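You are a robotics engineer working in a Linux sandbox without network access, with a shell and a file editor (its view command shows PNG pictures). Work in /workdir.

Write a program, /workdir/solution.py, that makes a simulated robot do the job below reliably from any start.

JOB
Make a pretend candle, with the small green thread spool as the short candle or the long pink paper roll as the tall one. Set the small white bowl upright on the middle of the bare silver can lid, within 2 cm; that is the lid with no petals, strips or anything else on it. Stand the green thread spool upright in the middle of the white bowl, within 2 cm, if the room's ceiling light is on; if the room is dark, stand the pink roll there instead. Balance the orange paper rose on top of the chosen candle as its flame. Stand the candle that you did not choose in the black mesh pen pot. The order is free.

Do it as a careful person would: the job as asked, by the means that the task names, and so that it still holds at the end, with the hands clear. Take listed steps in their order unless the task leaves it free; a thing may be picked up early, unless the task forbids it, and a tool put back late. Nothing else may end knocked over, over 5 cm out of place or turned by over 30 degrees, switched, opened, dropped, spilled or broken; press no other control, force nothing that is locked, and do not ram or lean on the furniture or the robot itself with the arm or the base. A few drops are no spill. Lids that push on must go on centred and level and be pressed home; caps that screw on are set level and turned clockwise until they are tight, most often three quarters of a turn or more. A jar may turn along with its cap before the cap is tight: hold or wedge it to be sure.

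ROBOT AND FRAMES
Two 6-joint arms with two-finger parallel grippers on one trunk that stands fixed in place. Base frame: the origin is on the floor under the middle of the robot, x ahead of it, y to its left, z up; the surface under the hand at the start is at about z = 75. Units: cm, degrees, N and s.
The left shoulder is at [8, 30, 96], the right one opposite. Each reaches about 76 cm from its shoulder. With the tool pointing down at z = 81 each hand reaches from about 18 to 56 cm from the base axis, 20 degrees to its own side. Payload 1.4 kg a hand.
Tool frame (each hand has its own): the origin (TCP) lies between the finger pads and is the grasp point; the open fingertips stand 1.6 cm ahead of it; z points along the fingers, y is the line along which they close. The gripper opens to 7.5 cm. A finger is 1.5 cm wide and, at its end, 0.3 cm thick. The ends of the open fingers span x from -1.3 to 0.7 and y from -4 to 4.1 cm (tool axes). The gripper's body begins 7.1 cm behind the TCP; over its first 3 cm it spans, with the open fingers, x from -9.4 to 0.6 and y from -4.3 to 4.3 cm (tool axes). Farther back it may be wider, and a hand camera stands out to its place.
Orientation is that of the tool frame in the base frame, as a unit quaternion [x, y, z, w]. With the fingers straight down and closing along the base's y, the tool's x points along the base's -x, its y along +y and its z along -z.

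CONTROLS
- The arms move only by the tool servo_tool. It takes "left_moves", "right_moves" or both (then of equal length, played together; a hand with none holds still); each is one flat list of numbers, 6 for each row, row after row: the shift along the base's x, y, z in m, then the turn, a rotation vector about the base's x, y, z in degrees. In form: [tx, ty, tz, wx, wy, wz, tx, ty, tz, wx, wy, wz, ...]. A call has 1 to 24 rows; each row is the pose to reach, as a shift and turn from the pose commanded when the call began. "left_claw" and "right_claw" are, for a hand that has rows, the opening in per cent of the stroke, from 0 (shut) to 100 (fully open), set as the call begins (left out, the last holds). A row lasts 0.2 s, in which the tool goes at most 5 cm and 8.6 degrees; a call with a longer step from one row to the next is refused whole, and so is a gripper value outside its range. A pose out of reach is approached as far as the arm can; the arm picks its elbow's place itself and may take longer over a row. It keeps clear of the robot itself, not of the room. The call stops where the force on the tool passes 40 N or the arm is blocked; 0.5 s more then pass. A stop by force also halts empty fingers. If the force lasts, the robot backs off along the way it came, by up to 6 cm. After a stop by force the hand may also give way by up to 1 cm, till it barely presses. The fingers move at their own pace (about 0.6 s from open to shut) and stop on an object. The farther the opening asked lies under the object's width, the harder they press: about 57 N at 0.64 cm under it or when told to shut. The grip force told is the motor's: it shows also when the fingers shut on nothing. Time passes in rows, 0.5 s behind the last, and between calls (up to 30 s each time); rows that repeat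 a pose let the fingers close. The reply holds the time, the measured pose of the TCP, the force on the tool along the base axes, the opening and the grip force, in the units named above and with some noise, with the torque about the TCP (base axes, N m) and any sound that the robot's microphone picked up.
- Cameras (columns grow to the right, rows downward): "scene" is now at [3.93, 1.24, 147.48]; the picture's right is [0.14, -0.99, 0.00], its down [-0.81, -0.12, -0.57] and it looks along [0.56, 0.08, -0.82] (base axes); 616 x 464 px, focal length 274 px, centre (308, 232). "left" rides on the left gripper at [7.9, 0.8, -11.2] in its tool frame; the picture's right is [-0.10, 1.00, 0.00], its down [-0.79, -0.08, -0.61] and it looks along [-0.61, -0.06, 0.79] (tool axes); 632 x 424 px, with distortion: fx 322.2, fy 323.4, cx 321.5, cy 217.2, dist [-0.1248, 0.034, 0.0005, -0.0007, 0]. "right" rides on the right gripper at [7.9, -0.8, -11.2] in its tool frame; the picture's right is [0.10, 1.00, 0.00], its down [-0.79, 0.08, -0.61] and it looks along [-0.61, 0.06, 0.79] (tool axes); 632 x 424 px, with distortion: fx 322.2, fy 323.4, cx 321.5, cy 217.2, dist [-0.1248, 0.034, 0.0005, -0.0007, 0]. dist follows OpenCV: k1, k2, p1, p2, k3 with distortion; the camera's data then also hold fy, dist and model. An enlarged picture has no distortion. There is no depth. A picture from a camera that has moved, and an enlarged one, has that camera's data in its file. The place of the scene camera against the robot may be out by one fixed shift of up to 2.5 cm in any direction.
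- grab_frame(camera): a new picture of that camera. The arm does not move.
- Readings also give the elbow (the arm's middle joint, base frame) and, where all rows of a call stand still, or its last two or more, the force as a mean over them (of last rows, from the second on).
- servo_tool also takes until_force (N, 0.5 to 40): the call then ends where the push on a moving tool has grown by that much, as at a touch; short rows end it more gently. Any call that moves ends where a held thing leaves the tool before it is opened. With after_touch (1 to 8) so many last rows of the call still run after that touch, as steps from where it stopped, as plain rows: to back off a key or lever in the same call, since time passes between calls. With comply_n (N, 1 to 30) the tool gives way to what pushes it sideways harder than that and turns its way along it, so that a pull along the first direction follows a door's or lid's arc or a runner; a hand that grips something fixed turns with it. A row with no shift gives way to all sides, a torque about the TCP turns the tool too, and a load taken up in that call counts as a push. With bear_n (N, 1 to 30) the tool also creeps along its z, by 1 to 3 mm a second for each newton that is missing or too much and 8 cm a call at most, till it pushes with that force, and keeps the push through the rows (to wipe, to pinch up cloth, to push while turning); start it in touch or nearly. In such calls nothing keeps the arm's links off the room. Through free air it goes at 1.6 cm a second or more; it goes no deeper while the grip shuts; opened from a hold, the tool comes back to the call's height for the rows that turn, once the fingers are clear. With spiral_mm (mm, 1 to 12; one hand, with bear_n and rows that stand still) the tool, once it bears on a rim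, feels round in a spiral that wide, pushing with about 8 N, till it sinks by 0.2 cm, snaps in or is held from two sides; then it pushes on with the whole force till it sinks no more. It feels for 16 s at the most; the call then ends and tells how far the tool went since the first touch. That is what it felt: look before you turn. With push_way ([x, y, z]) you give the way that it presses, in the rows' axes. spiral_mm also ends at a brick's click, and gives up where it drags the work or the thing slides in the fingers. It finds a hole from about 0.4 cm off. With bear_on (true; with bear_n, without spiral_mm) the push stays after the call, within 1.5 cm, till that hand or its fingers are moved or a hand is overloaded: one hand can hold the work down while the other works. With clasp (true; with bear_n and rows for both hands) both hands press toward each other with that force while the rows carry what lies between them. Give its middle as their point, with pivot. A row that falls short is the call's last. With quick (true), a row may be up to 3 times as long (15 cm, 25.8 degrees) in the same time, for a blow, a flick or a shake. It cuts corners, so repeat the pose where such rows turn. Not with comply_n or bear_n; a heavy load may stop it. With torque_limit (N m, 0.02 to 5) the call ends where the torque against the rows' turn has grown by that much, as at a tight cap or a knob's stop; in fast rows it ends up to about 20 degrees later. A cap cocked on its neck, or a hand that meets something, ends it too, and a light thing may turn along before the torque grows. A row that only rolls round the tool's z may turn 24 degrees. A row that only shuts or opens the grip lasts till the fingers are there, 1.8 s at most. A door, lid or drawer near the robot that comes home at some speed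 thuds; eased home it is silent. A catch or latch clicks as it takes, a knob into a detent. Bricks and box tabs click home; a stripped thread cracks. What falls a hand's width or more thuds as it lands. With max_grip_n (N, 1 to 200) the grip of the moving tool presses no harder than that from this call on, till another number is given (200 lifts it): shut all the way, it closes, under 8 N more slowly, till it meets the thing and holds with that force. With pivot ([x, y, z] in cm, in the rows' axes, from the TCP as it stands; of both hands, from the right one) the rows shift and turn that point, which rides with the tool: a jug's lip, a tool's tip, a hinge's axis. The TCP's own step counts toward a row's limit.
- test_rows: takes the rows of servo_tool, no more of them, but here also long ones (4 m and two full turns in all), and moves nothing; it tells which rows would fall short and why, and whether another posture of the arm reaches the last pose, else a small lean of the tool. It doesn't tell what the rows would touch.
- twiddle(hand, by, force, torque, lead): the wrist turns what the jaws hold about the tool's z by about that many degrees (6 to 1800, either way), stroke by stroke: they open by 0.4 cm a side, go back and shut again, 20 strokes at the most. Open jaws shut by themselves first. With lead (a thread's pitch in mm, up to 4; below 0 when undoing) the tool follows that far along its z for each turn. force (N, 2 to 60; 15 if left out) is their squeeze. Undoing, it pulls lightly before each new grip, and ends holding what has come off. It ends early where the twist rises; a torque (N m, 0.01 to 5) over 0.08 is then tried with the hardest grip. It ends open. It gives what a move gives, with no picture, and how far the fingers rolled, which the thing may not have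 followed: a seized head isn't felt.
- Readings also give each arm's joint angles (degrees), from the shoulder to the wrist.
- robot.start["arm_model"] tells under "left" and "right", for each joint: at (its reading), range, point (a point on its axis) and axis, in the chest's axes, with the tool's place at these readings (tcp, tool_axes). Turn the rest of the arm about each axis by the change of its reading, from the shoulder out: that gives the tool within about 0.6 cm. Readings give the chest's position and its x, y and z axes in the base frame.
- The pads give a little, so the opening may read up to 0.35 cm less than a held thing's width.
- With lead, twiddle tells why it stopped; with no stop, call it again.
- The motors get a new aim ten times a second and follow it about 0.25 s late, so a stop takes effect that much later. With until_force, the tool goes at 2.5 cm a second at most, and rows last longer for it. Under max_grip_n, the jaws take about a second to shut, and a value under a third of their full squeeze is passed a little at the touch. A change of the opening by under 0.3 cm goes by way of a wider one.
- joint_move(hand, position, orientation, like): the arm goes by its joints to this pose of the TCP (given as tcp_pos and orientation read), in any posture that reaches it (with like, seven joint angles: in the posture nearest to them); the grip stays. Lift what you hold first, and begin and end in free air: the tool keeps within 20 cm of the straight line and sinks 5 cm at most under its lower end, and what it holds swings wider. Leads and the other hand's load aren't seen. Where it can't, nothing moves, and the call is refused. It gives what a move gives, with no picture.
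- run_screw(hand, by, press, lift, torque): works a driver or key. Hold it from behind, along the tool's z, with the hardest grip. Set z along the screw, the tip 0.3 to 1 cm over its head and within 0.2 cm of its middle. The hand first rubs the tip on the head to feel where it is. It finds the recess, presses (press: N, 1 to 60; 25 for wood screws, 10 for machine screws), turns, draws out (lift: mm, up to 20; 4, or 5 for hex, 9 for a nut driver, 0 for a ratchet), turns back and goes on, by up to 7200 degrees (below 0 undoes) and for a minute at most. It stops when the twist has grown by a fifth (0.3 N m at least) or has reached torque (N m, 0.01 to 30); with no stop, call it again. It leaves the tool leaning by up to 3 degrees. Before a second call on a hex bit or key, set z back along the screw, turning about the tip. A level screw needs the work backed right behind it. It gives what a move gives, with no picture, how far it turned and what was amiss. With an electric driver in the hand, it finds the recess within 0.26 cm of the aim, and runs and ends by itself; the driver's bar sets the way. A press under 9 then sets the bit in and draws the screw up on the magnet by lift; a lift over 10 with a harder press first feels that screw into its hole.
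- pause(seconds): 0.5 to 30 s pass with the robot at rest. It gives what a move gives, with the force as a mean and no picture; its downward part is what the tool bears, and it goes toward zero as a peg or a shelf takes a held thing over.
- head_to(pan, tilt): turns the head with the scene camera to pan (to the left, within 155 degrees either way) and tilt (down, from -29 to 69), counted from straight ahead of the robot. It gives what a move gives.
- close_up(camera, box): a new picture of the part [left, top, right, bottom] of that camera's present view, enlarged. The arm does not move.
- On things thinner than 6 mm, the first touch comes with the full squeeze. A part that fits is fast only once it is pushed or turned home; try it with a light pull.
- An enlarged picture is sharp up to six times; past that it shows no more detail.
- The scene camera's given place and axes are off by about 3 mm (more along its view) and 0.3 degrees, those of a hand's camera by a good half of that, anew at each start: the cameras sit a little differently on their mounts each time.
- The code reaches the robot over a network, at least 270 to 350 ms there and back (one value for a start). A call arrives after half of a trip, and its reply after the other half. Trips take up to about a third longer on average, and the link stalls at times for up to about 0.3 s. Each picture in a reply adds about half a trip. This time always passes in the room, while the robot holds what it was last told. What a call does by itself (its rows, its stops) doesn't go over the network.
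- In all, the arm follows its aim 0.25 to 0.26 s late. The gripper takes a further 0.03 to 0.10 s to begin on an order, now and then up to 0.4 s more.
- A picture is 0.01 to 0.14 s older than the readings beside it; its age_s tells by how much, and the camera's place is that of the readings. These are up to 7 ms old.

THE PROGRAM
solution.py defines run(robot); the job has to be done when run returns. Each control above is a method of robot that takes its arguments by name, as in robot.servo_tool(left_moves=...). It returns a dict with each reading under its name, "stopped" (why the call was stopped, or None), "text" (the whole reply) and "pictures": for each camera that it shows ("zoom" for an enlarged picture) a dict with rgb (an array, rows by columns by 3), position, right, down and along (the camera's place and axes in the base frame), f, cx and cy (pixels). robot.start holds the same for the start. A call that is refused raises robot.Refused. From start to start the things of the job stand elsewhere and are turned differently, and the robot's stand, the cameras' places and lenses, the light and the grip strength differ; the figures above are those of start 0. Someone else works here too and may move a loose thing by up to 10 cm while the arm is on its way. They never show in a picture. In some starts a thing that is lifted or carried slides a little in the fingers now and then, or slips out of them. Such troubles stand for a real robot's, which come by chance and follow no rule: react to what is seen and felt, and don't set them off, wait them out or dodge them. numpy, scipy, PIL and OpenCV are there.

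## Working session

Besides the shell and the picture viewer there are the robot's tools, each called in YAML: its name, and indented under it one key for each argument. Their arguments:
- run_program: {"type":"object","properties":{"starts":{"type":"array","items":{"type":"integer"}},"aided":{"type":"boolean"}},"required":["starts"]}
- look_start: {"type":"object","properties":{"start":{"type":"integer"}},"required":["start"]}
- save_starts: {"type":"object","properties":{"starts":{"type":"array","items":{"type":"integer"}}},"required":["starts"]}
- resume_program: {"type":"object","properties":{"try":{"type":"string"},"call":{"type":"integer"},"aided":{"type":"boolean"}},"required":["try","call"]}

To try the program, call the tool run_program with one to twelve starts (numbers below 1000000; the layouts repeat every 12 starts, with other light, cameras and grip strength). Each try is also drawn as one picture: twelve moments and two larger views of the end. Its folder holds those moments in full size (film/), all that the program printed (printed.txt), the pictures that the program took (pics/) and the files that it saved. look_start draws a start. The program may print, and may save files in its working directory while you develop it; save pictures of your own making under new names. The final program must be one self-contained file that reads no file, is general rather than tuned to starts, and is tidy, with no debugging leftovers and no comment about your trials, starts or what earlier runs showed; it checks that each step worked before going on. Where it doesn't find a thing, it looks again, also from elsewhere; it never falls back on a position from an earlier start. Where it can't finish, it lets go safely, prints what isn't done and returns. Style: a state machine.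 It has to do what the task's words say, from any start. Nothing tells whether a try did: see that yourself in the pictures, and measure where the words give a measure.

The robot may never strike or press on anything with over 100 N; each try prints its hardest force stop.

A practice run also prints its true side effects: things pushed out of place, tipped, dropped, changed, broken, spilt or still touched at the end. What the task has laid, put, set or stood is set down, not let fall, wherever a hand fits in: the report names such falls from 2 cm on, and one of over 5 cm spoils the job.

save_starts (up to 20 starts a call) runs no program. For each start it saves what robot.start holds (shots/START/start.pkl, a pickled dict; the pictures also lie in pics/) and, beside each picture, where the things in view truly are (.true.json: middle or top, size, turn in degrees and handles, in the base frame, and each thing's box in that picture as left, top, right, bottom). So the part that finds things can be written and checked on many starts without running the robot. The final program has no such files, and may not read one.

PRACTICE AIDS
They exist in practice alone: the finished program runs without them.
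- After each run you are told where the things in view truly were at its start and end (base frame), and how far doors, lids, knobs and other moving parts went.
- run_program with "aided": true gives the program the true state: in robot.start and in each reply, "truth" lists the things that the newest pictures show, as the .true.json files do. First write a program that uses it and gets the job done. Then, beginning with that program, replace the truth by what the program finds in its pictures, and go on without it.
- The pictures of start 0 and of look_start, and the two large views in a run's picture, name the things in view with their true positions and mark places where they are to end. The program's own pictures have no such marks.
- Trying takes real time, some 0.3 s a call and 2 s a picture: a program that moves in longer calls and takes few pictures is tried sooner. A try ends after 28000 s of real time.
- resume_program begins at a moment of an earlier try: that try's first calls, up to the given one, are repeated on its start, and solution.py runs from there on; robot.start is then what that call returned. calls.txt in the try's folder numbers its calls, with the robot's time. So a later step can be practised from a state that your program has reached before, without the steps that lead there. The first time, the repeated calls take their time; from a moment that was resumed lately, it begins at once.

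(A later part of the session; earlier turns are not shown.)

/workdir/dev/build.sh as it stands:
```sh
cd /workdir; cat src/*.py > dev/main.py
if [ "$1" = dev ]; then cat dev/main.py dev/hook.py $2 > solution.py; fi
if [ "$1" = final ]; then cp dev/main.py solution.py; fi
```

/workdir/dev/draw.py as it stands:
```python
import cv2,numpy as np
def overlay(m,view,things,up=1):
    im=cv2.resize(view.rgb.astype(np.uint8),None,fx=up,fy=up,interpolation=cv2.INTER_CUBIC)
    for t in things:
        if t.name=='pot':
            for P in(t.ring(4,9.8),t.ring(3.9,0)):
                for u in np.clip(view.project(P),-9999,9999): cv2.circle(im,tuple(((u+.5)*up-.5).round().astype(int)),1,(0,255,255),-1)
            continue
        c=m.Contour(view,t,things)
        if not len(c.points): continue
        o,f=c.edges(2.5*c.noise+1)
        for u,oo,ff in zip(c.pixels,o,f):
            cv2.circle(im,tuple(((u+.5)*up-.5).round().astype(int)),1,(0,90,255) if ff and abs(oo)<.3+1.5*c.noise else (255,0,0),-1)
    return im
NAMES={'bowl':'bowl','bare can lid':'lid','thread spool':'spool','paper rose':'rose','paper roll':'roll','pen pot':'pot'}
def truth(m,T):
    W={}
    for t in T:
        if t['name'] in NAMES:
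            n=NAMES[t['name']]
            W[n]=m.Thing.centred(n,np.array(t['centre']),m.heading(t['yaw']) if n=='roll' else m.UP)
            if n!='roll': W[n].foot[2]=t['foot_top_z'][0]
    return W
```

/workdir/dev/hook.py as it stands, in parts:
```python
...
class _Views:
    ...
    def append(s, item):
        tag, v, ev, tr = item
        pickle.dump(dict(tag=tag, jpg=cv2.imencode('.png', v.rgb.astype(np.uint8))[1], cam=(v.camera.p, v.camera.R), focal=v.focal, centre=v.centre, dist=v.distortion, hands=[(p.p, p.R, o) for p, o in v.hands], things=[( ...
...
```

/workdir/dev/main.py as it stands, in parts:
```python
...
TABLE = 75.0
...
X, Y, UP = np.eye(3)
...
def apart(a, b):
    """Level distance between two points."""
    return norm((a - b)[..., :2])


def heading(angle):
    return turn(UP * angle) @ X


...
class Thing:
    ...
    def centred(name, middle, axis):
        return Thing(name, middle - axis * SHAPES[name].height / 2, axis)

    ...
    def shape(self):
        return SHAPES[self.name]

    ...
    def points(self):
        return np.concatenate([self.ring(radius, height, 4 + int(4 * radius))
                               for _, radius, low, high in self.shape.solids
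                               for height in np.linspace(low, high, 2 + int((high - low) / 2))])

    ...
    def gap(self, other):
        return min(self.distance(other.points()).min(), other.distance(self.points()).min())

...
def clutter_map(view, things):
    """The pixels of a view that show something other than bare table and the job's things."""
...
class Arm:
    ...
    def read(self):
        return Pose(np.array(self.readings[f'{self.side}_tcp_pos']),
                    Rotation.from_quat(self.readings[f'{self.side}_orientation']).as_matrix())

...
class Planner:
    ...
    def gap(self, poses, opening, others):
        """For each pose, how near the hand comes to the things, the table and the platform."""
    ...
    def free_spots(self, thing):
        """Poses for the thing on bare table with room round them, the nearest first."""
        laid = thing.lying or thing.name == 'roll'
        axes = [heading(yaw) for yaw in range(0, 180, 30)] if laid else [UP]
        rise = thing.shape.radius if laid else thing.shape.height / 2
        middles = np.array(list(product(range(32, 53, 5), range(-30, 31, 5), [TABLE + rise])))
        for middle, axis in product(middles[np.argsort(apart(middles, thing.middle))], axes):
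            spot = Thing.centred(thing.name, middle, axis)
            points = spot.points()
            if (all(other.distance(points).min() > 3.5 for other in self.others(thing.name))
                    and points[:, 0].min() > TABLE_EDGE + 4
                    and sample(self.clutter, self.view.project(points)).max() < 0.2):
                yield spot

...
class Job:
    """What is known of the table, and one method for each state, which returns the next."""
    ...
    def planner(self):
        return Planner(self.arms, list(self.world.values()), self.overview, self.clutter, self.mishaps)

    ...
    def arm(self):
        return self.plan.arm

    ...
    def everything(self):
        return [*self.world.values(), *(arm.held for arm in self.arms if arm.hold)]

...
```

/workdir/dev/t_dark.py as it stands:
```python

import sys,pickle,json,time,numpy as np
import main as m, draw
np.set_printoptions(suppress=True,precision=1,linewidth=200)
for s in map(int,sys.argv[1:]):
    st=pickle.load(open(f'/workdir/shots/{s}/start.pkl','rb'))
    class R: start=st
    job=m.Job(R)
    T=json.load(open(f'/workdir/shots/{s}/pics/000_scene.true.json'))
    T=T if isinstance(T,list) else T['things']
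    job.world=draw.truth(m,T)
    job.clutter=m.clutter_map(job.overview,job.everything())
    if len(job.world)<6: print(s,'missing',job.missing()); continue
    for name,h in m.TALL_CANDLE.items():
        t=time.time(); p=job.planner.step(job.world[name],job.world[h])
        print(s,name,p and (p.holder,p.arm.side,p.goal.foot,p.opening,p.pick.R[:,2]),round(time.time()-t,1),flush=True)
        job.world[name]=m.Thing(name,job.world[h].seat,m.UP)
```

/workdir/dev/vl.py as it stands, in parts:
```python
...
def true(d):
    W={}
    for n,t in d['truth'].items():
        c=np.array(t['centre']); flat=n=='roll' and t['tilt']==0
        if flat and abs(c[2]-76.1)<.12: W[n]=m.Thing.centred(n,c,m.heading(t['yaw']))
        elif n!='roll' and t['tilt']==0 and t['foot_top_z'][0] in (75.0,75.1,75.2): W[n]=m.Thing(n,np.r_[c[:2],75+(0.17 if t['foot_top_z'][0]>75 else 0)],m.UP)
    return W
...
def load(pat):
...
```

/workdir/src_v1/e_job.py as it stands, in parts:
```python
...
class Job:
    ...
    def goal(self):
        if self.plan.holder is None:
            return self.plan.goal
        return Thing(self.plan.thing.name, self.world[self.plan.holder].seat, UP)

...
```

```bash
cd /workdir && grep -v '^    #' runs/020_start49/dev.txt | sed -n 1,40p | cut -c1-240; grep -n -B12 'left the tool' runs/020_start49/dev.txt | cut -c1-200 | head -40; echo; grep -v '^    #' runs/020_start39/dev.txt | sed -n '/plan roll/,$p' | head -60 | cut -c1-240
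```

```text
SURVEY #0 t=0
  world 0 missing [] pot[-1.25  0.7   0.  ]t0/0 bowl[-0.6   0.4  -0.05]t0/0 lid[-0.89  0.39 -0.  ]t0/0 rose[-1.15  0.45  0.  ]t0/0 spool[-0.62  0.4   0.05]t0/0 roll[-0.93  0.46  0.  ]t90/0
INSPECT #6 t=10.3
DECIDE #6 t=10.3
  plan spool pot right [ 44.25 -29.5   82.05] [0. 0. 1.] pick [45.08 24.6  79.4 ] [ 0.49  0.59 -0.64]
APPROACH #6 t=10.3
  look 2 err [-0.49  0.12 -0.83] [-1.3 -0.2 -1.1] {'bowl': 1.0, 'spool': 0.94}
  confirm True spool[-0.62  0.39  0.05]t0/0 
  look 3 err [-0.69  0.28 -0.81] [-1.5  0.1 -0.8] {'bowl': 1.0, 'spool': 1.0}
  confirm True spool[-0.63  0.38  0.05]t0/0 
GRASP #16 t=38.5
  look 5 err [-0.65  0.26 -0.86] [-2.   0.2 -0.9] {'bowl': 1.0, 'spool': 1.0}
  load [2.09 0.16 1.47] [-0.76 -0.   -0.65] spool[-0.6   0.41  0.08]t1/0 1.0
CARRY #21 t=44.7
  TROUBLE carry the right arm was stopped: stopped in row 7 (right hand): the held thing left the tool; the commanded pose is now the measured one
RECOVER #23 t=53.1
SURVEY #25 t=55.4
  world 6 missing [] pot[-1.25  0.7   0.  ]t0/0 bowl[-0.58  0.4  -0.05]t0/0 lid[-0.86  0.39 -0.  ]t0/0 rose[-1.14  0.45  0.  ]t0/0 roll[-0.92  0.46  0.  ]t90/0 spool[-1.1   0.43 -0.  ]t90/90
INSPECT #30 t=61.1
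  look 8 err [-1.45  0.19 -0.  ] [-0.9 -1.2 -1.3] {'bowl': 1.0, 'lid': 1.0, 'rose': 1.0, 'roll': 1.0}
  triangulate 9 ('spool[-1.1   0.45  0.  ]t90/90', array([ 51.6 , -27.05,  76.4 ]), array([ 1.  ,  0.07, -0.  ])) {'name': 'thread spool', 'centre': [52.7, -27.5, 76.4], 'size': [2.8, 2.8, 4.3], 'yaw': 94.0, 'tilt': 90, 'foot_top_z': [75.0,
DECIDE #39 t=90.4
  plan bowl lid left [49.14  6.39 77.  ] [0. 0. 1.] pick [45.84 30.38 78.1 ] [ 0.25  0.18 -0.95]
APPROACH #39 t=90.4
  look 11 err [-0.91  0.56 -0.15] [-1.   0.6  1.9] {'bowl': 1.0, 'lid': 1.0}
  confirm True bowl[-0.58  0.4  -0.05]t0/0 
  look 12 err [-0.93  0.56 -0.16] [-0.9  0.7  1.8] {'bowl': 0.0, 'lid': 0.98}
  confirm False bowl[ 4.52  3.9  -0.05]t0/0 
  TROUBLE approach the bowl is not where it was
RECOVER #45 t=106.7
SURVEY #46 t=109.3
  world 13 missing [] pot[-1.25  0.7   0.  ]t0/0 bowl[-0.65  0.4  -0.05]t0/0 lid[-0.89  0.38 -0.  ]t0/0 rose[-1.16  0.44  0.  ]t0/0 roll[-0.92  0.46  0.  ]t90/0 spool[-1.09  0.43  0.  ]t90/90
INSPECT #53 t=116.0
  look 17 err [-1.41  0.64 -0.1 ] [-1.7  1.1  1.7] {'lid': 0.95, 'rose': 0.91, 'spool': 0.97}
  triangulate 18 ('bowl[-0.66  0.42 -0.05]t0/0', array([42.24, 31.22, 76.85]), array([ 0., -0.,  1.])) {'name': 'bowl', 'centre': [42.9, 30.8, 76.9], 'size': [10.0, 9.8, 3.7], 'yaw': 71.0, 'tilt': 0, 'foot_top_z': [75.0, 78.7]}
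DECIDE #61 t=137.8
  plan bowl lid left [49.11  6.38 77.  ] [0. 0. 1.] pick [41.44 26.69 78.1 ] [ 0.22  0.22 -0.95]
APPROACH #61 t=137.8
  look 20 err [-0.97  0.59 -0.14] [-0.8  0.5  1.9] {'lid': 1.0, 'bowl': 1.0}
  confirm True bowl[-0.66  0.42 -0.05]t0/0 
17-  confirm True spool[-0.63  0.38  0.05]t0/0 
18-    #15 r 2 [ 0.47  0.21 -1.55] [-0. -0. -0.] -> [45.08 23.56 80.98] F [-6. -7.  2.] w 3.84  
19-    #16 r 1 [0.27 0.25 0.59] [ 1. -1. -0.] -> [45.31 23.99 81.57] F [-2. -4.  3.] w 3.84  
20-GRASP #16 t=38.5
21-    #17 r 2 [ 0.45  0.31 -1.36] [-0.  0. -0.] -> [45.77 24.12 80.32] F [-6. -7.  1.] w 3.84  
22-    #18 r 1 [0. 0. 0.] [0. 0. 0.] -> [45.99 24.37 80.53] F [-6. -6.  1.] w 2.66  
23-    #19 r 4 [0.  0.  3.5] [-0. -0. -0.] -> [45.64 23.88 81.7 ] F [-5. -7. -1.] w 2.66  
24-    #20 r 3 [0.35 0.49 2.33] [ 1. -1. -0.] -> [46.19 24.33 84.08] F [ 5.  7. -2.] w 2.66  
25-  look 5 err [-0.65  0.26 -0.86] [-2.   0.2 -0.9] {'bowl': 1.0, 'spool': 1.0}
26-  load [2.09 0.16 1.47] [-0.76 -0.   -0.65] spool[-0.6   0.41  0.08]t1/0 1.0
27-CARRY #21 t=44.7
28-    #22 r 24 [  7.41 -42.23  10.44] [ -0.   1. -29.] -> [ 53.88 -17.4   95.68] F [7. 1. 1.] w 2.66  
29:    #23 r 10 [ -8.7  -12.46  -0.67] [  0.  -0. -11.] -> [ 49.63 -24.95  95.87] F [-5. -1. -2.] w 1.75 stopped in row 7 (right hand): the held thing left the tool; the commanded pose is now the meas
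30:  TROUBLE carry the right arm was stopped: stopped in row 7 (right hand): the held thing left the tool; the commanded pose is now the measured one

  plan roll bowl right [43.71 13.56 86.05] [0. 0. 1.] pick [34.74 -1.73 76.9 ] [ 0.  0. -1.]
APPROACH #84 t=147.1
  lost ['pot']
  look 23 err [-0.49  2.34 -0.21] [3.1 0.1 0.9] {'rose': 1.0, 'roll': 0.91}
  confirm True roll[-0.29  1.25  0.  ]t90/0 
  look 24 err [-0.56  2.32 -0.27] [3.3 0.2 0.8] {'rose': 1.0, 'roll': 0.9}
  confirm True roll[-0.29  1.23  0.  ]t90/0 
GRASP #94 t=172.0
  look 26 err [-0.56  2.33 -0.27] [3.3 0.2 0.8] {'rose': 1.0, 'roll': 0.36}
  load [2.91 0.05 0.58] [-1.    0.   -0.01] roll[-0.22  1.24 -0.01]t90/1 0.90625
CARRY #99 t=178.7
AIM #104 t=190.8
  look 27 err [-0.56  2.33 -0.27] [3.3 0.2 0.8] {'roll': 0.68}
  load [3.22 0.05 0.83] [-1.   -0.   -0.05] roll[ 0.48  2.57 -1.91]t3/93 0.9032258064516129
  confirm None bowl[-0.19  1.26 -0.  ]t0/0 
  look 28 err [-0.56  2.33 -0.27] [3.3 0.2 0.8] {'roll': 0.63}
  load [ 3.16 -0.01  1.09] [-1.   -0.   -0.06] roll[ 0.46  2.7  -1.68]t1/91 1.0
  confirm None bowl[-0.19  1.26 -0.  ]t0/0 
SET_DOWN #113 t=200.2
  touch True [ 0.    0.13 -1.66]
RELEASE #135 t=222.6
  look 29 err [-2.25  2.14  0.23] [ 2.4 -4.8  1.5] {'roll': 1.0}
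  confirm True roll[-0.13  3.36 -0.05]t0/90 
SURVEY #138 t=226.3
  lost ['spool']
  world 30 missing [] pot[-0.65  1.3   0.  ]t0/0 lid[-0.17  1.41 -0.  ]t0/0 rose[-0.28  1.17  0.  ]t0/0 spool[-0.19  1.04  0.05]t0/0 bowl[-0.2   1.28 -0.  ]t0/0 roll[-0.46  1.23 -0.05]t2/90
INSPECT #146 t=238.9
  look 33 err [-0.1   1.32 -0.18] [ 0.4  1.5 -0.1] {'rose': 0.93}
  triangulate 34 ('roll[-0.14  1.33 -0.05]t0/90', array([43.96, 11.93, 86.05]), array([0., 0., 1.])) {'name': 'paper roll', 'centre': [44.1, 10.6, 86.1], 'size': [20.4, 2.2, 2.2], 'yaw': 45.0, 'tilt': 90, 'foot_top_z': [75.9, 96.3]}
DECIDE #158 t=267.3
  plan roll bowl left [43.7  13.48 86.05] [0. 0. 1.] pick [44.   11.96 95.25] [ 0.29 -0.17 -0.94]
APPROACH #158 t=267.3
  look 36 err [-0.05  1.51 -0.02] [0.3 0.8 0.3] {'rose': 1.0, 'bowl': 1.0, 'roll': 0.88}
  confirm True roll[-0.14  1.33 -0.05]t0/90 
  look 37 err [-0.18  1.43  0.04] [0.4 0.8 0.2] {'rose': 1.0, 'bowl': 1.0, 'roll': 0.97}
  confirm True roll[-0.14  1.32 -0.05]t0/90 
GRASP #168 t=286.4
  look 39 err [-0.16  1.41  0.04] [0.3 0.7 0.3] {'rose': 1.0, 'bowl': 1.0, 'roll': 0.95}
  load [ 3.32 -0.04  8.57] [-0.33  0.   -0.94] roll[-0.11  1.25 -0.07]t1/90 1.0
CARRY #172 t=291.5
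AIM #173 t=293.9
  look 40 err [-0.15  1.34 -0.06] [0.2 0.8 0.1] {'rose': 0.94, 'bowl': 1.0, 'roll': 0.94}
  load [3.25 0.03 8.58] [-0.32  0.   -0.95] roll[ 0.07  1.2  -0.09]t1/90 0.9836065573770492
  confirm True bowl[-0.2   1.27 -0.  ]t0/0 
  look 41 err [-0.12  1.41 -0.15] [-0.1  0.8 -0.1] {'rose': 1.0, 'bowl': 1.0, 'roll': 0.98}
  load [3.16 0.02 8.6 ] [-0.3   0.01 -0.95] roll[ 0.08  1.24 -0.17]t1/90 0.9838709677419355
  confirm True bowl[-0.2   1.28 -0.  ]t0/0 
SET_DOWN #178 t=299.8
  touch True [ 0.05 -0.02 -0.12]
RELEASE #192 t=314.3
  look 42 err [-0.46  1.19 -0.19] [ 0.7 -0.3  0.3] {'rose': 0.98, 'bowl': 1.0, 'roll': 0.56}
  confirm True roll[-0.42  1.15 -0.05]t0/90 
SURVEY #195 t=319.0
  lost ['spool']
  world 43 missing [] pot[-0.65  1.3   0.  ]t0/0 lid[-0.2   1.41 -0.  ]t0/0 rose[-0.28  1.17  0.  ]t0/0 spool[-0.19  1.04  0.05]t0/0 bowl[-0.29  1.28 -0.  ]t0/0 roll[-0.44  1.17 -0.05]t2/90
INSPECT #202 t=328.6
DECIDE #202 t=328.6
  plan rose roll left [42.28 14.15 97.44] [0. 0. 1.] pick [46.82 -9.03 77.14] [ 0.09 -0.49 -0.87]
APPROACH #202 t=328.6
  look 46 err [-0.36  1.48 -0.32] [ 0.8 -0.2  0.3] {'rose': 1.0}
```

View /workdir/runs/020_start49/film.png

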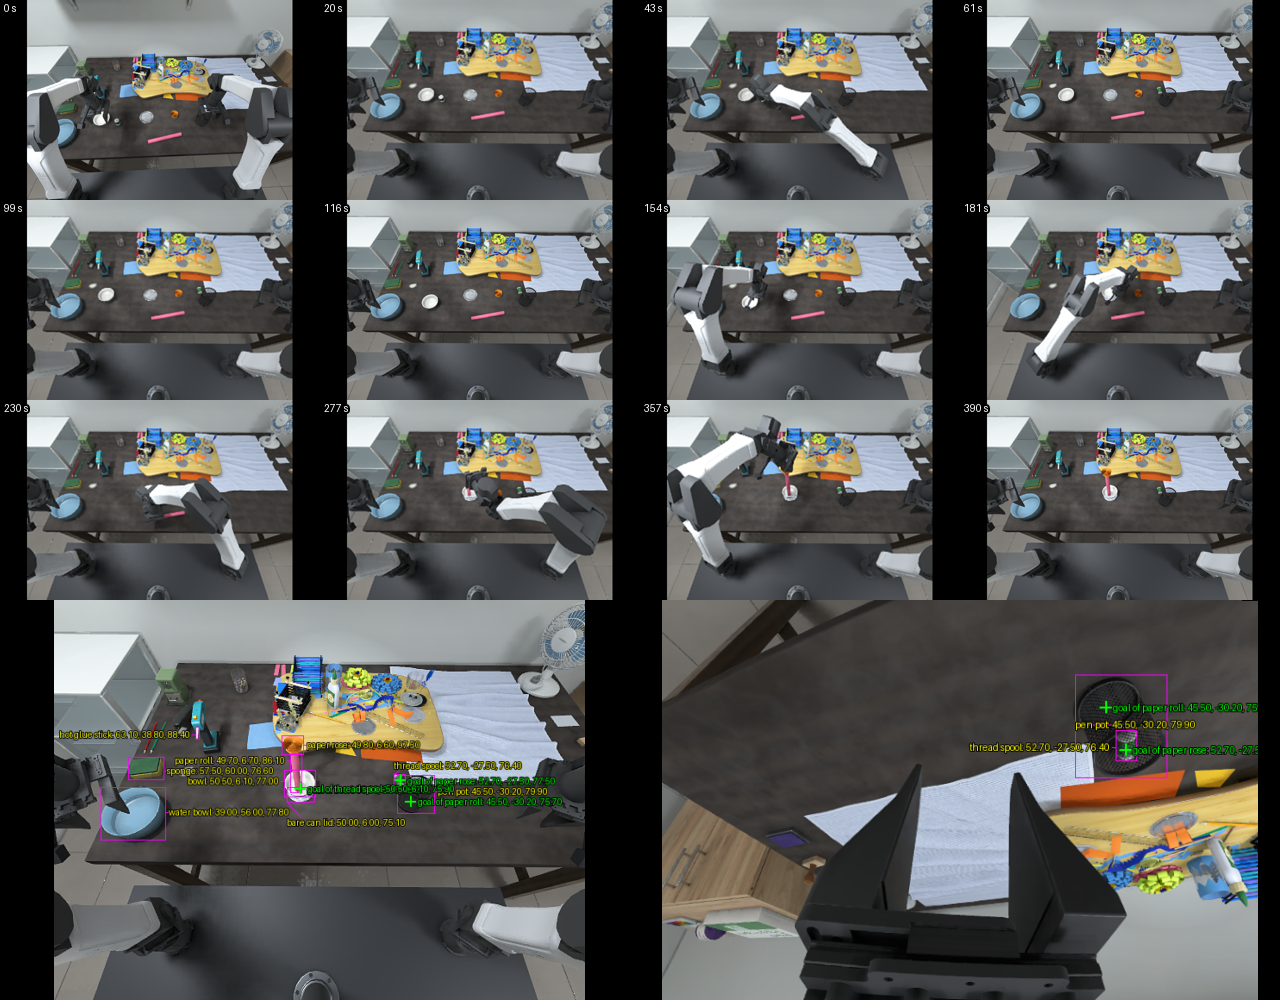

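```bash
cd /workdir && grep -l 'left the tool' runs/*/printed.txt; grep -l 'not in the fingers' runs/*/printed.txt; grep -l 'awry' runs/*/printed.txt; echo; cat runs/0{13,14,15,16,17}*/printed.txt | grep Trouble | sort | uniq -c | sort -rn | cut -c1-200; cat dev/fault.py
```

```text
runs/015_start12002/printed.txt
runs/015_start19011/printed.txt
runs/020_start49/printed.txt
runs/014_start12002/printed.txt
runs/015_start11006/printed.txt

     23 Trouble while in SEARCH: the left hand did not get to its place
     11 Trouble while in APPROACH: the bowl is not where it was
      9 Trouble while in APPROACH: the roll is not where it was
      7 Trouble while in APPROACH: the rose is not where it was
      6 Trouble while in SET_DOWN: injected drop
      6 Trouble while in GRASP: the spool is not in the fingers
      6 Trouble while in AIM: the lid is not where it was
      5 Trouble while in INSPECT: no hand gets near the rose
      5 Trouble while in CARRY: injected drop
      3 Trouble while in APPROACH: the spool is not where it was
      3 Trouble while in AIM: the pot is not where it was
      2 Trouble while in GRASP: the rose is not in the fingers
      1 Trouble while in SET_DOWN: the right hand did not get to its place
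      1 Trouble while in SET_DOWN: something holds the left hand up
      1 Trouble while in RECOVER: the right arm was stopped: stopped in row 1 (right hand): the held thing left the tool; the commanded pose is now the measured one
      1 Trouble while in GRASP: the left arm was stopped: stopped in row 2 (left hand): the held thing left the tool; the commanded pose is now the measured one
      1 Trouble while in CARRY: there is no way to set the rose down
      1 Trouble while in CARRY: the right hand did not get to its place
      1 Trouble while in AIM: the bowl is not where it was

# ---- practice faults: which one depends on the start number (taken from the working directory)
import os
_start = int(os.getcwd().rsplit('start', 1)[1])
_KINDS = ['spool@table', 'spool@bowl', 'rose@edge', 'roll@air', 'bowl@air', 'rose@off', 'roll@bowl', 'spool@far', 'bowl@off', 'rose@high']
_kind = _KINDS[_start // 1000 % 10]; _done = []
print('FAULT', _kind)
def _drop(job, shift=(0, 0, 0), rot=(0, 0, 0)):
    arm = job.arm; _done.append(1)
    sign = max((1, -1), key=lambda k: arm.kinematics.margin(arm.bends(Pose(arm.pose.p + shift, turn(k * np.array(rot)) @ arm.pose.R)[None]))[0]) if _kind != 'spool@table' else 1
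    with suppress(Trouble): arm.go(Pose(arm.pose.p + shift, turn(sign * np.array(rot)) @ arm.pose.R), 0.5)
    arm.set_fingers(arm.opening + 2); _say('  FAULT drop'); raise Trouble('injected drop')
_carry, _setdown = Job.carry, Job.set_down
def _c(self):
    n = self.arm.hold.name; y = self.arm.pose.R[:, 1]
    if not _done:
        if (n, _kind) == ('spool', 'spool@table'): _drop(self, (0, 0, -2), y * 48)
        if (n, _kind) == ('spool', 'spool@far'): _drop(self, (0, 0, 3), y * 40)
        if (n, _kind) == ('bowl', 'bowl@air'): _drop(self, (0, 0, 3), y * 15)
        if (n, _kind) == ('rose', 'rose@high'): _drop(self, (0, 0, 4), y * 25)
        if (n, _kind) == ('roll', 'roll@air'): _drop(self, (0, 0, 8), y * 25)
        if (n, _kind) == ('roll', 'roll@bowl'):
            d = (self.world['bowl'].foot - self.arm.held.middle) * (1, 1, 0); ax = self.arm.held.axis
            self.arm.go(self.arm.pose.shifted(3 * UP)); _drop(self, d - unit(d) * 4.5 + (0, 0, 0))
    return _carry(self)
def _s(self):
    n = self.arm.hold.name; y = self.arm.pose.R[:, 1]
    if not _done:
        if (n, _kind) == ('spool', 'spool@bowl'): _drop(self, (0, 0, 1.5), y * 42)
        if (n, _kind) == ('rose', 'rose@edge'): _drop(self, heading(_start * 77) * 2.3 - UP)
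        if (n, _kind) == ('rose', 'rose@off'): _drop(self, heading(_start * 77) * 3.6)
        if (n, _kind) == ('bowl', 'bowl@off'): _drop(self, heading(_start * 77) * 3.5 - UP)
    return _setdown(self)
Job.carry, Job.set_down = _c, _s
```

```bash
cd /workdir && python3 - <<'EOF'
p='src/d_planner.py'; s=open(p).read()
old=s[s.index("        laid = thing.lying or thing.name == 'roll'\n"):s.index("            points = spot.points()\n")]
new='''        axes = [] if thing.name == 'roll' else [UP]
        if thing.lying or thing.name == 'roll':
            axes += [heading(yaw) for yaw in range(0, 180, 30)]
        places = np.array(list(product(range(32, 53, 5), range(-30, 31, 5), [TABLE])))
        for place, axis in product(places[np.argsort(apart(places, thing.middle))], axes):
            rise = thing.shape.height / 2 if axis is UP else thing.shape.radius
            spot = Thing.centred(thing.name, place + rise * UP, axis)
'''
s=s.replace(old,new)
open(p,'w').write(s)
open('dev/t_lying.py','w').write('''
import sys,pickle,json,time,numpy as np
import main as m, draw
np.set_printoptions(suppress=True,precision=1,linewidth=200)
rng=np.random.default_rng(0)
for s in map(int,sys.argv[2:]):
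    st=pickle.load(open(f'/workdir/shots/{s}/start.pkl','rb'))
    class R: start=st
    job=m.Job(R)
    T=json.load(open(f'/workdir/shots/{s}/pics/000_scene.true.json'))
    T=T if isinstance(T,list) else T['things']
    job.world=draw.truth(m,T)
    job.clutter=m.clutter_map(job.overview,job.everything())
    h=sys.argv[1]
    if h=='bowl': job.world['bowl']=m.Thing('bowl',job.world['lid'].seat,m.UP)
    for k in range(3):
        while 1:
            t=m.Thing.centred('spool',np.array([rng.uniform(28,55),rng.uniform(-30,35),76.4]),m.heading(rng.uniform(0,180)))
            if all(t.gap(o)>.3 for o in job.world.values() if o.name!='spool'): break
        job.world['spool']=t; out=[]; t0=time.process_time()
        for step in range(4):
            p=job.planner.step(job.world['spool'],job.world[h])
            out.append(p and (p.holder,p.arm.side,p.goal.middle,p.goal.axis))
            if not p or p.holder: break
            job.world['spool']=p.goal
        print(s,t.middle,t.axis,out,round(time.process_time()-t0,1),flush=True)
''')
EOF
sh dev/build.sh; cd dev; (python3 t_lying.py pot 0 1 2 3 > /tmp/a.txt &  python3 t_lying.py bowl 0 1 2 3 4 5 6 7 > /tmp/b.txt; wait); grep -v room /tmp/a.txt | sed 's/array//g'; echo; grep -v room /tmp/b.txt | sed 's/array//g'
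```

```text
0 [ 45.2 -12.5  76.4] [1.  0.1 0. ] [None] 35.3
0 [28.4 22.9 76.4] [-1.   0.3  0. ] [None] 27.3
0 [53.2 23.  76.4] [1. 0. 0.] [None] 23.7
1 [ 51.1 -27.8  76.4] [-0.7  0.8  0. ] [None] 6.8
1 [32.7 26.1 76.4] [-0.1  1.   0. ] [None] 54.7
1 [31.4 13.6 76.4] [-0.4  0.9  0. ] [None] 43.7
2 [47.5  4.1 76.4] [0.6 0.8 0. ] [None] 52.3
2 [41.1 27.8 76.4] [-1.   0.2  0. ] [None] 29.6
2 [37.7  7.1 76.4] [0.5 0.8 0. ] [None] 63.4
3 [ 52.  -15.2  76.4] [-0.4  0.9  0. ] [None] 23.0
3 [30.3 24.1 76.4] [-0.8  0.6  0. ] [None] 13.9
3 [34.5 27.  76.4] [1.  0.2 0. ] [None] 4.9

0 [ 45.2 -12.5  76.4] [1.  0.1 0. ] [(None, 'right', ([ 37. , -20. ,  76.4]), ([1., 0., 0.])), ('bowl', 'left', ([49.7,  6.2, 78. ]), ([0., 0., 1.]))] 5.7
0 [28.4 22.9 76.4] [-1.   0.3  0. ] [('bowl', 'left', ([49.7,  6.2, 78. ]), ([0., 0., 1.]))] 0.1
0 [44.4 17.4 76.4] [-0.1  1.   0. ] [('bowl', 'left', ([49.7,  6.2, 78. ]), ([0., 0., 1.]))] 0.3
1 [53.2 23.  76.4] [1. 0. 0.] [(None, 'left', ([52. , 25. , 76.4]), ([0.5, 0.9, 0. ])), ('bowl', 'left', ([50.,  6., 78.]), ([0., 0., 1.]))] 0.8
1 [ 51.1 -27.8  76.4] [-0.7  0.8  0. ] [None] 8.6
1 [32.7 26.1 76.4] [-0.1  1.   0. ] [('bowl', 'left', ([50.,  6., 78.]), ([0., 0., 1.]))] 0.3
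2 [31.4 13.6 76.4] [-0.4  0.9  0. ] [(None, 'left', ([32. , 15. , 76.4]), ([1., 0., 0.])), ('bowl', 'left', ([49.1, -4.3, 78. ]), ([0., 0., 1.]))] 1.1
2 [54.5 14.6 76.4] [-0.5  0.9  0. ] [(None, 'left', ([52. , 15. , 76.4]), ([0.5, 0.9, 0. ])), ('bowl', 'left', ([49.1, -4.3, 78. ]), ([0., 0., 1.]))] 0.9
2 [47.5  4.1 76.4] [0.6 0.8 0. ] [('bowl', 'left', ([49.1, -4.3, 78. ]), ([0., 0., 1.]))] 0.2
3 [41.1 27.8 76.4] [-1.   0.2  0. ] [(None, 'left', ([42. , 25. , 76.4]), ([0.5, 0.9, 0. ])), ('bowl', 'left', ([43.6, 12.1, 78. ]), ([0., 0., 1.]))] 1.2
3 [37.7  7.1 76.4] [0.5 0.8 0. ] [(None, 'left', ([32. , 10. , 76.4]), ([0.5, 0.9, 0. ])), ('bowl', 'left', ([43.6, 12.1, 78. ]), ([0., 0., 1.]))] 3.2
3 [ 52.  -15.2  76.4] [-0.4  0.9  0. ] [(None, 'right', ([ 42. , -30. ,  76.4]), ([0.5, 0.9, 0. ])), ('bowl', 'right', ([43.6, 12.1, 78. ]), ([0., 0., 1.]))] 5.0
4 [30.3 24.1 76.4] [-0.8  0.6  0. ] [('bowl', 'left', ([47.4, 14.2, 78. ]), ([0., 0., 1.]))] 0.2
4 [34.5 27.  76.4] [1.  0.2 0. ] [('bowl', 'left', ([47.4, 14.2, 78. ]), ([0., 0., 1.]))] 0.1
4 [ 37.1 -20.2  76.4] [0.2 1.  0. ] [None] 16.9
5 [ 49.5 -15.   76.4] [1.  0.2 0. ] [(None, 'right', ([42. ,  0. , 76.4]), ([-0.9,  0.5,  0. ])), ('bowl', 'right', ([48.3,  7.7, 78. ]), ([0., 0., 1.]))] 1.7
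5 [ 43.7 -10.6  76.4] [-0.5  0.9  0. ] [(None, 'right', ([42. ,  0. , 76.4]), ([-0.9,  0.5,  0. ])), ('bowl', 'right', ([48.3,  7.7, 78. ]), ([0., 0., 1.]))] 2.4
5 [33.4 31.2 76.4] [0.4 0.9 0. ] [('bowl', 'left', ([48.3,  7.7, 78. ]), ([0., 0., 1.]))] 0.3
6 [30.8 10.9 76.4] [-1.   0.2  0. ] [(None, 'right', ([32. , 10. , 76.4]), ([0.5, 0.9, 0. ])), ('bowl', 'left', ([43.9, 11. , 78. ]), ([0., 0., 1.]))] 2.2
6 [39.9 32.  76.4] [0. 1. 0.] [('bowl', 'left', ([43.9, 11. , 78. ]), ([0., 0., 1.]))] 0.3
6 [53.6 -0.1 76.4] [-0.7  0.7  0. ] [(None, 'left', ([52. ,  0. , 76.4]), ([0.9, 0.5, 0. ])), ('bowl', 'left', ([43.9, 11. , 78. ]), ([0., 0., 1.]))] 0.6
7 [41.4  4.4 76.4] [-0.8  0.6  0. ] [('bowl', 'right', ([35. , -3.2, 78. ]), ([0., 0., 1.]))] 0.3
7 [39.2 17.7 76.4] [-0.6  0.8  0. ] [(None, 'left', ([37. , 20. , 76.4]), ([1., 0., 0.])), ('bowl', 'right', ([35. , -3.2, 78. ]), ([0., 0., 1.]))] 0.8
7 [ 53.2 -22.5  76.4] [-0.7  0.8  0. ] [(None, 'right', ([ 52. , -25. ,  76.4]), ([0., 1., 0.])), ('bowl', 'right', ([35. , -3.2, 78. ]), ([0., 0., 1.]))] 1.9
```

```bash
cd /workdir && python3 - <<'EOF'
p='src/d_planner.py'; s=open(p).read()
o=open('src_v3/d_planner.py').read()
a="        axes = [] if thing.name == 'roll' else [UP]\n"; b="            points = spot.points()\n"
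s=s[:s.index(a)]+o[o.index("        laid = thing.lying or thing.name == 'roll'\n"):o.index(b)]+s[s.index(b):]
open(p,'w').write(s)
EOF
diff -r src src_v3; sh dev/build.sh final; python3 -m pyflakes solution.py 2>&1 | head; awk 'length>120{print FILENAME": "FNR": "length}' solution.py; awk 'length>110' solution.py | wc -l
python3 - <<'EOF'
import ast,re,collections
src=open('/workdir/solution.py').read(); t=ast.parse(src)
names=[]
for n in ast.walk(t):
    if isinstance(n,(ast.FunctionDef,ast.ClassDef)): names.append(n.name)
for n in t.body:
    if isinstance(n,ast.Assign):
        names+= [x.id for tg in n.targets for x in ast.walk(tg) if isinstance(x,ast.Name)]
    if isinstance(n,(ast.Import,ast.ImportFrom)): names+=[(a.asname or a.name) for a in n.names]
for n in ast.walk(t):
    if isinstance(n,ast.Attribute) and isinstance(n.ctx,ast.Store): names.append(n.attr)
print([n for n in set(names) if len(re.findall(r'\b'+n+r'\b',src))<2])
EOF
```

```text
diff -r src/d_planner.py src_v3/d_planner.py
78c78
<     def __init__(self, arms, things, view, clutter, mishaps):
---
>     def __init__(self, arms, things, view, clutter):
80d79
<         self.mishaps = mishaps      # how often each side has had trouble with each thing
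128c127
<     def placing(self, arm, pose, thing, goal, opening):
---
>     def placing(self, arm, pose, thing, goal):
133c132
<             costs = self.rate(arm, poses, goal, opening)
---
>             costs = self.rate(arm, poses, goal, GRIPS[thing.name].opening)
141,145c140,141
<     def transfer(self, thing, goal, deep=False):
<         """The best plan for bringing a thing to goal, or None.
< 
<         A thing that stands in the bowl, or is to go deep into the pot, is held higher and opened for less.
<         """
---
>     def transfer(self, thing, goal):
>         """The best plan for bringing a thing to goal, or None. A thing in the bowl is held higher and closer."""
147,148c143
<         higher, closer = (1.3, 1.4) if deep else (0.5, 1.0) if in_bowl else (0, 0)
<         opening = GRIPS[thing.name].opening - closer
---
>         opening = GRIPS[thing.name].opening - 1.0 * in_bowl
150,151c145,146
<         for arm, (cost, poses) in product(self.arms, list(grasps(thing, higher))):
<             costs = cost + self.rate(arm, poses, thing, opening) + 3 * self.mishaps[arm.side, thing.name] ** 2
---
>         for arm, (cost, poses) in product(self.arms, list(grasps(thing, 0.5 * in_bowl))):
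>             costs = cost + self.rate(arm, poses, thing, opening)
157c152
<             cost += self.placing(arm, pick, thing, goal, opening)[0]
---
>             cost += self.placing(arm, pick, thing, goal)[0]
196,198c191,193
<         deep = holder.name == 'pot' and thing.shape.height < holder.shape.height
<         for drop in np.arange(2, 4.6, 0.5) if deep else (0,):
<             plan = self.transfer(thing, Thing(thing.name, goal.foot + drop * UP, UP), deep)
---
>         too_deep = holder.name == 'pot' and thing.shape.height < holder.shape.height
>         for rise in np.arange(0, 5, 0.5) if too_deep else (0,):
>             plan = self.transfer(thing, Thing(thing.name, goal.foot + rise * UP, UP))
diff -r src/e_job.py src_v3/e_job.py
5,8d4
< # What goes on or in what, in the order of work. The tall candle tips easily, so it is built last.
< SHORT_CANDLE = {'bowl': 'lid', 'spool': 'bowl', 'rose': 'spool', 'roll': 'pot'}
< TALL_CANDLE = {'spool': 'pot', 'bowl': 'lid', 'roll': 'bowl', 'rose': 'roll'}
< 
45,46c41,43
<         self.holders = TALL_CANDLE if dark else SHORT_CANDLE
<         print(f"The room is {'dark' if dark else 'lit'}, so the {self.holders['rose']} is the candle.")
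---
>         candle, spare = ('roll', 'spool') if dark else ('spool', 'roll')
>         print(f"The room is {'dark' if dark else 'lit'}, so the {candle} is the candle.")
>         self.holders = {'bowl': 'lid', candle: 'bowl', 'rose': candle, spare: 'pot'}
55d51
<         self.mishaps = Counter()        # by side and thing
62c58
<         return Planner(self.arms, list(self.world.values()), self.overview, self.clutter, self.mishaps)
---
>         return Planner(self.arms, list(self.world.values()), self.overview, self.clutter)
353c349
<         _, self.place, held = self.planner.placing(arm, arm.pose, arm.held, self.plan.goal, self.plan.opening)
---
>         _, self.place, held = self.planner.placing(arm, arm.pose, arm.held, self.plan.goal)
363,364c359
<         stay_high = holder == 'pot' or arm.hold.name == 'roll'
<         height = headroom(self.plan.goal, self.world.values()) - 1.5 if stay_high else 2.0
---
>         height = headroom(self.plan.goal, self.world.values()) - 1.5 if holder == 'pot' else 2.0
382c377
<         if plan.holder and plan.thing.name == 'roll':
---
>         if plan.holder == 'pot' and plan.thing.name == 'roll':
384c379
<                 raise Trouble(f'the floor of the {plan.holder} was not felt')
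---
>                 raise Trouble('the floor of the pot was not felt')
395c390
<         arm.set_fingers(min(arm.opening + 2.4, plan.opening))
---
>         arm.set_fingers(min(arm.opening + 2.4, GRIPS[name].opening))
404,405d398
<         if self.plan:
<             self.mishaps[self.arm.side, self.plan.thing.name] += 1
439c432
<             if planner.placing(arm, arm.pose, arm.held, spot, plan.opening)[1]:
---
>             if planner.placing(arm, arm.pose, arm.held, spot)[1]:
python3.13: No module named pyflakes
solution.py: 674: 121
11
['__matmul__', '__getitem__', 'run']
```

```bash
cd /workdir && cat dev/sum.py; for r in 013 016 017 018; do python3 dev/sum.py $r; done 2>&1 | cut -c1-200; sed -n 674p solution.py
```

```text
import sys,glob,pickle,numpy as np,re
for d in sorted(glob.glob('/workdir/runs/'+sys.argv[1]+'_start*'),key=lambda d:int(d.split('start')[1])):
    try: T=pickle.load(open(d+'/truth.pkl','rb'))
    except Exception as e: print(d,e); continue
    t=open(d+'/dev.txt').read(); s=d.split('/')[-1]
    if T:
        c={n:np.array(T[n]['centre']) for n in T}; f=lambda a,b:'%.1f'%np.linalg.norm((c[a]-c[b])[:2])
        s+=f" bowl {f('bowl','lid')} spool {f('spool','bowl')} rose {f('rose','spool')} z{c['rose'][2]} t{T['rose']['tilt']} roll {f('roll','pot')} t{T['roll']['tilt']}"
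    print(s,'touch',[(a[0],b.split()[-1]) for a,b in re.findall(r'touch (\w+) \[(.*?)\s*\]',t)],'troubles',t.count('TROUBLE'),t.splitlines()[-1] if 'MAXRSS' in t else '')
/workdir/runs/013_start13 [Errno 2] No such file or directory: '/workdir/runs/013_start13/truth.pkl'
/workdir/runs/013_start14 [Errno 2] No such file or directory: '/workdir/runs/013_start14/truth.pkl'
/workdir/runs/013_start15 [Errno 2] No such file or directory: '/workdir/runs/013_start15/truth.pkl'
/workdir/runs/013_start16 [Errno 2] No such file or directory: '/workdir/runs/013_start16/truth.pkl'
/workdir/runs/013_start17 [Errno 2] No such file or directory: '/workdir/runs/013_start17/truth.pkl'
/workdir/runs/013_start18 [Errno 2] No such file or directory: '/workdir/runs/013_start18/truth.pkl'
/workdir/runs/013_start19 [Errno 2] No such file or directory: '/workdir/runs/013_start19/truth.pkl'
/workdir/runs/013_start20 [Errno 2] No such file or directory: '/workdir/runs/013_start20/truth.pkl'
/workdir/runs/013_start21 [Errno 2] No such file or directory: '/workdir/runs/013_start21/truth.pkl'
/workdir/runs/013_start22 [Errno 2] No such file or directory: '/workdir/runs/013_start22/truth.pkl'
/workdir/runs/013_start23 [Errno 2] No such file or directory: '/workdir/runs/013_start23/truth.pkl'
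/workdir/runs/013_start25 [Errno 2] No such file or directory: '/workdir/runs/013_start25/truth.pkl'
016_start26 bowl 0.5 spool 0.1 rose 0.0 z81.3 t0 roll 0.6 t90 touch [('T', '-0.01'), ('T', '0.02'), ('T', '0.17'), ('T', '-0.93')] troubles 0 MAXRSS MB 204 cpu 51
016_start27 bowl 0.1 spool 0.4 rose 0.1 z81.3 t0 roll 0.7 t90 touch [('F', '-0.07'), ('T', '0.02'), ('F', '-0.11'), ('T', '-0.82')] troubles 1 MAXRSS MB 204 cpu 64
016_start28 bowl 0.3 spool 0.5 rose 0.1 z81.3 t0 roll 0.0 t90 touch [('T', '0.04'), ('T', '0.02'), ('T', '0.05'), ('T', '-0.15')] troubles 0 MAXRSS MB 207 cpu 52
016_start30 bowl 1.0 spool 0.2 rose 0.3 z81.3 t0 roll 0.3 t90 touch [('T', '0.06'), ('F', '-0.05'), ('F', '-0.1'), ('F', '-0.34'), ('T', '-0.51')] troubles 1 MAXRSS MB 205 cpu 63
016_start31 bowl 0.2 spool 0.1 rose 0.1 z81.3 t0 roll 2.5 t112 touch [('F', '-0.1'), ('F', '-0.09'), ('F', '-0.09'), ('T', '1.33')] troubles 0 MAXRSS MB 203 cpu 59
016_start32 bowl 0.9 spool 0.3 rose 0.1 z81.3 t0 roll 0.2 t90 touch [('T', '0.02'), ('T', '-0.06'), ('T', '0.02'), ('T', '-0.34')] troubles 1 MAXRSS MB 203 cpu 67
016_start33 bowl 0.8 spool 0.5 rose 0.2 z81.3 t0 roll 0.4 t90 touch [('T', '0.47'), ('T', '0.06'), ('F', '-0.15'), ('T', '0.03')] troubles 0 MAXRSS MB 203 cpu 48
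016_start17009 bowl 0.3 spool 0.2 rose 0.1 z81.3 t0 roll 0.2 t90 touch [('T', '0.2'), ('F', '-0.06'), ('T', '0.43'), ('T', '-0.25')] troubles 0 MAXRSS MB 207 cpu 49
017_start20002 bowl 0.2 spool 0.6 rose 0.4 z81.3 t0 roll 0.7 t90 touch [('T', '0.12'), ('T', '-0.04'), ('F', '-0.16'), ('T', '0.36')] troubles 1 MAXRSS MB 205 cpu 76
017_start21000 bowl 1.0 spool 0.3 rose 0.2 z81.3 t0 roll 0.3 t90 touch [('T', '-0.04'), ('T', '0.08'), ('T', '0.49'), ('T', '-0.14')] troubles 1 MAXRSS MB 205 cpu 71
017_start22007 bowl 0.2 spool 0.4 rose 0.1 z81.3 t0 roll 0.6 t90 touch [('F', '-0.25'), ('F', '-0.07'), ('F', '-0.17'), ('T', '-1.27')] troubles 1 MAXRSS MB 204 cpu 78
017_start23001 bowl 0.2 spool 0.2 rose 0.1 z81.3 t0 roll 0.0 t90 touch [('F', '-0.11'), ('T', '0.98'), ('T', '0.01'), ('F', '-0.17'), ('T', '-0.13')] troubles 2 MAXRSS MB 204 cpu 86
017_start24010 bowl 0.3 spool 0.3 rose 0.1 z81.3 t0 roll 0.4 t90 touch [('F', '-0.18'), ('T', '0.05'), ('T', '0.2'), ('T', '0.06')] troubles 1 MAXRSS MB 200 cpu 75
017_start25003 bowl 0.1 spool 0.4 rose 0.1 z81.3 t0 roll 1.2 t90 touch [('T', '-0.06'), ('F', '-0.07'), ('F', '-0.06'), ('F', '-0.06'), ('F', '-0.07'), ('F', '-0.06'), ('T', '0.85')] troubles 2 MAXRSS
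017_start26006 bowl 0.4 spool 0.1 rose 0.1 z81.3 t0 roll 0.9 t90 touch [('T', '-0.07'), ('F', '-0.18'), ('T', '-0.'), ('T', '-1.43')] troubles 1 MAXRSS MB 206 cpu 73
017_start27005 bowl 0.4 spool 0.4 rose 0.2 z81.3 t0 roll 0.4 t90 touch [('F', '-0.1'), ('T', '-0.04'), ('T', '0.21'), ('T', '-0.1')] troubles 2 MAXRSS MB 204 cpu 69
018_start11006 bowl 1.1 spool 0.3 rose 0.4 z81.3 t0 roll 0.6 t90 touch [('F', '-0.07'), ('T', '0.04'), ('T', '0.05'), ('T', '0.49'), ('T', '-1.07')] troubles 0 MAXRSS MB 204 cpu 83
018_start30003 bowl 0.4 spool 0.4 rose 0.1 z81.3 t0 roll 0.2 t90 touch [('T', '0.09'), ('T', '0.05'), ('F', '-0.05'), ('F', '-0.18'), ('T', '0.1')] troubles 0 MAXRSS MB 206 cpu 76
018_start31001 bowl 0.2 spool 0.2 rose 0.4 z81.3 t0 roll 0.3 t90 touch [('F', '-0.12'), ('T', '0.02'), ('T', '0.25'), ('T', '0.09'), ('F', '-0.24'), ('T', '-0.19')] troubles 0 MAXRSS MB 204 cpu 85
018_start33010 bowl 0.6 spool 0.6 rose 0.1 z81.3 t0 roll 1.2 t90 touch [('F', '-0.17'), ('T', '0.02'), ('F', '-0.09'), ('T', '0.77')] troubles 0 MAXRSS MB 205 cpu 61
018_start37008 bowl 0.6 spool 0.1 rose 0.1 z81.3 t0 roll 0.4 t90 touch [('T', '0.05'), ('F', '-0.12'), ('F', '-0.13'), ('T', '-0.12')] troubles 0 MAXRSS MB 205 cpu 73
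018_start41004 bowl 0.3 spool 0.1 rose 0.1 z81.3 t0 roll 0.1 t90 touch [('T', '-0.06'), ('T', '0.88'), ('T', '0.'), ('T', '0.06'), ('T', '0.18')] troubles 1 MAXRSS MB 207 cpu 101
            if all(apart(lying.points(), world[holder].foot).min() > 2.5 for holder in HOLDERS[name] if holder in world):
```

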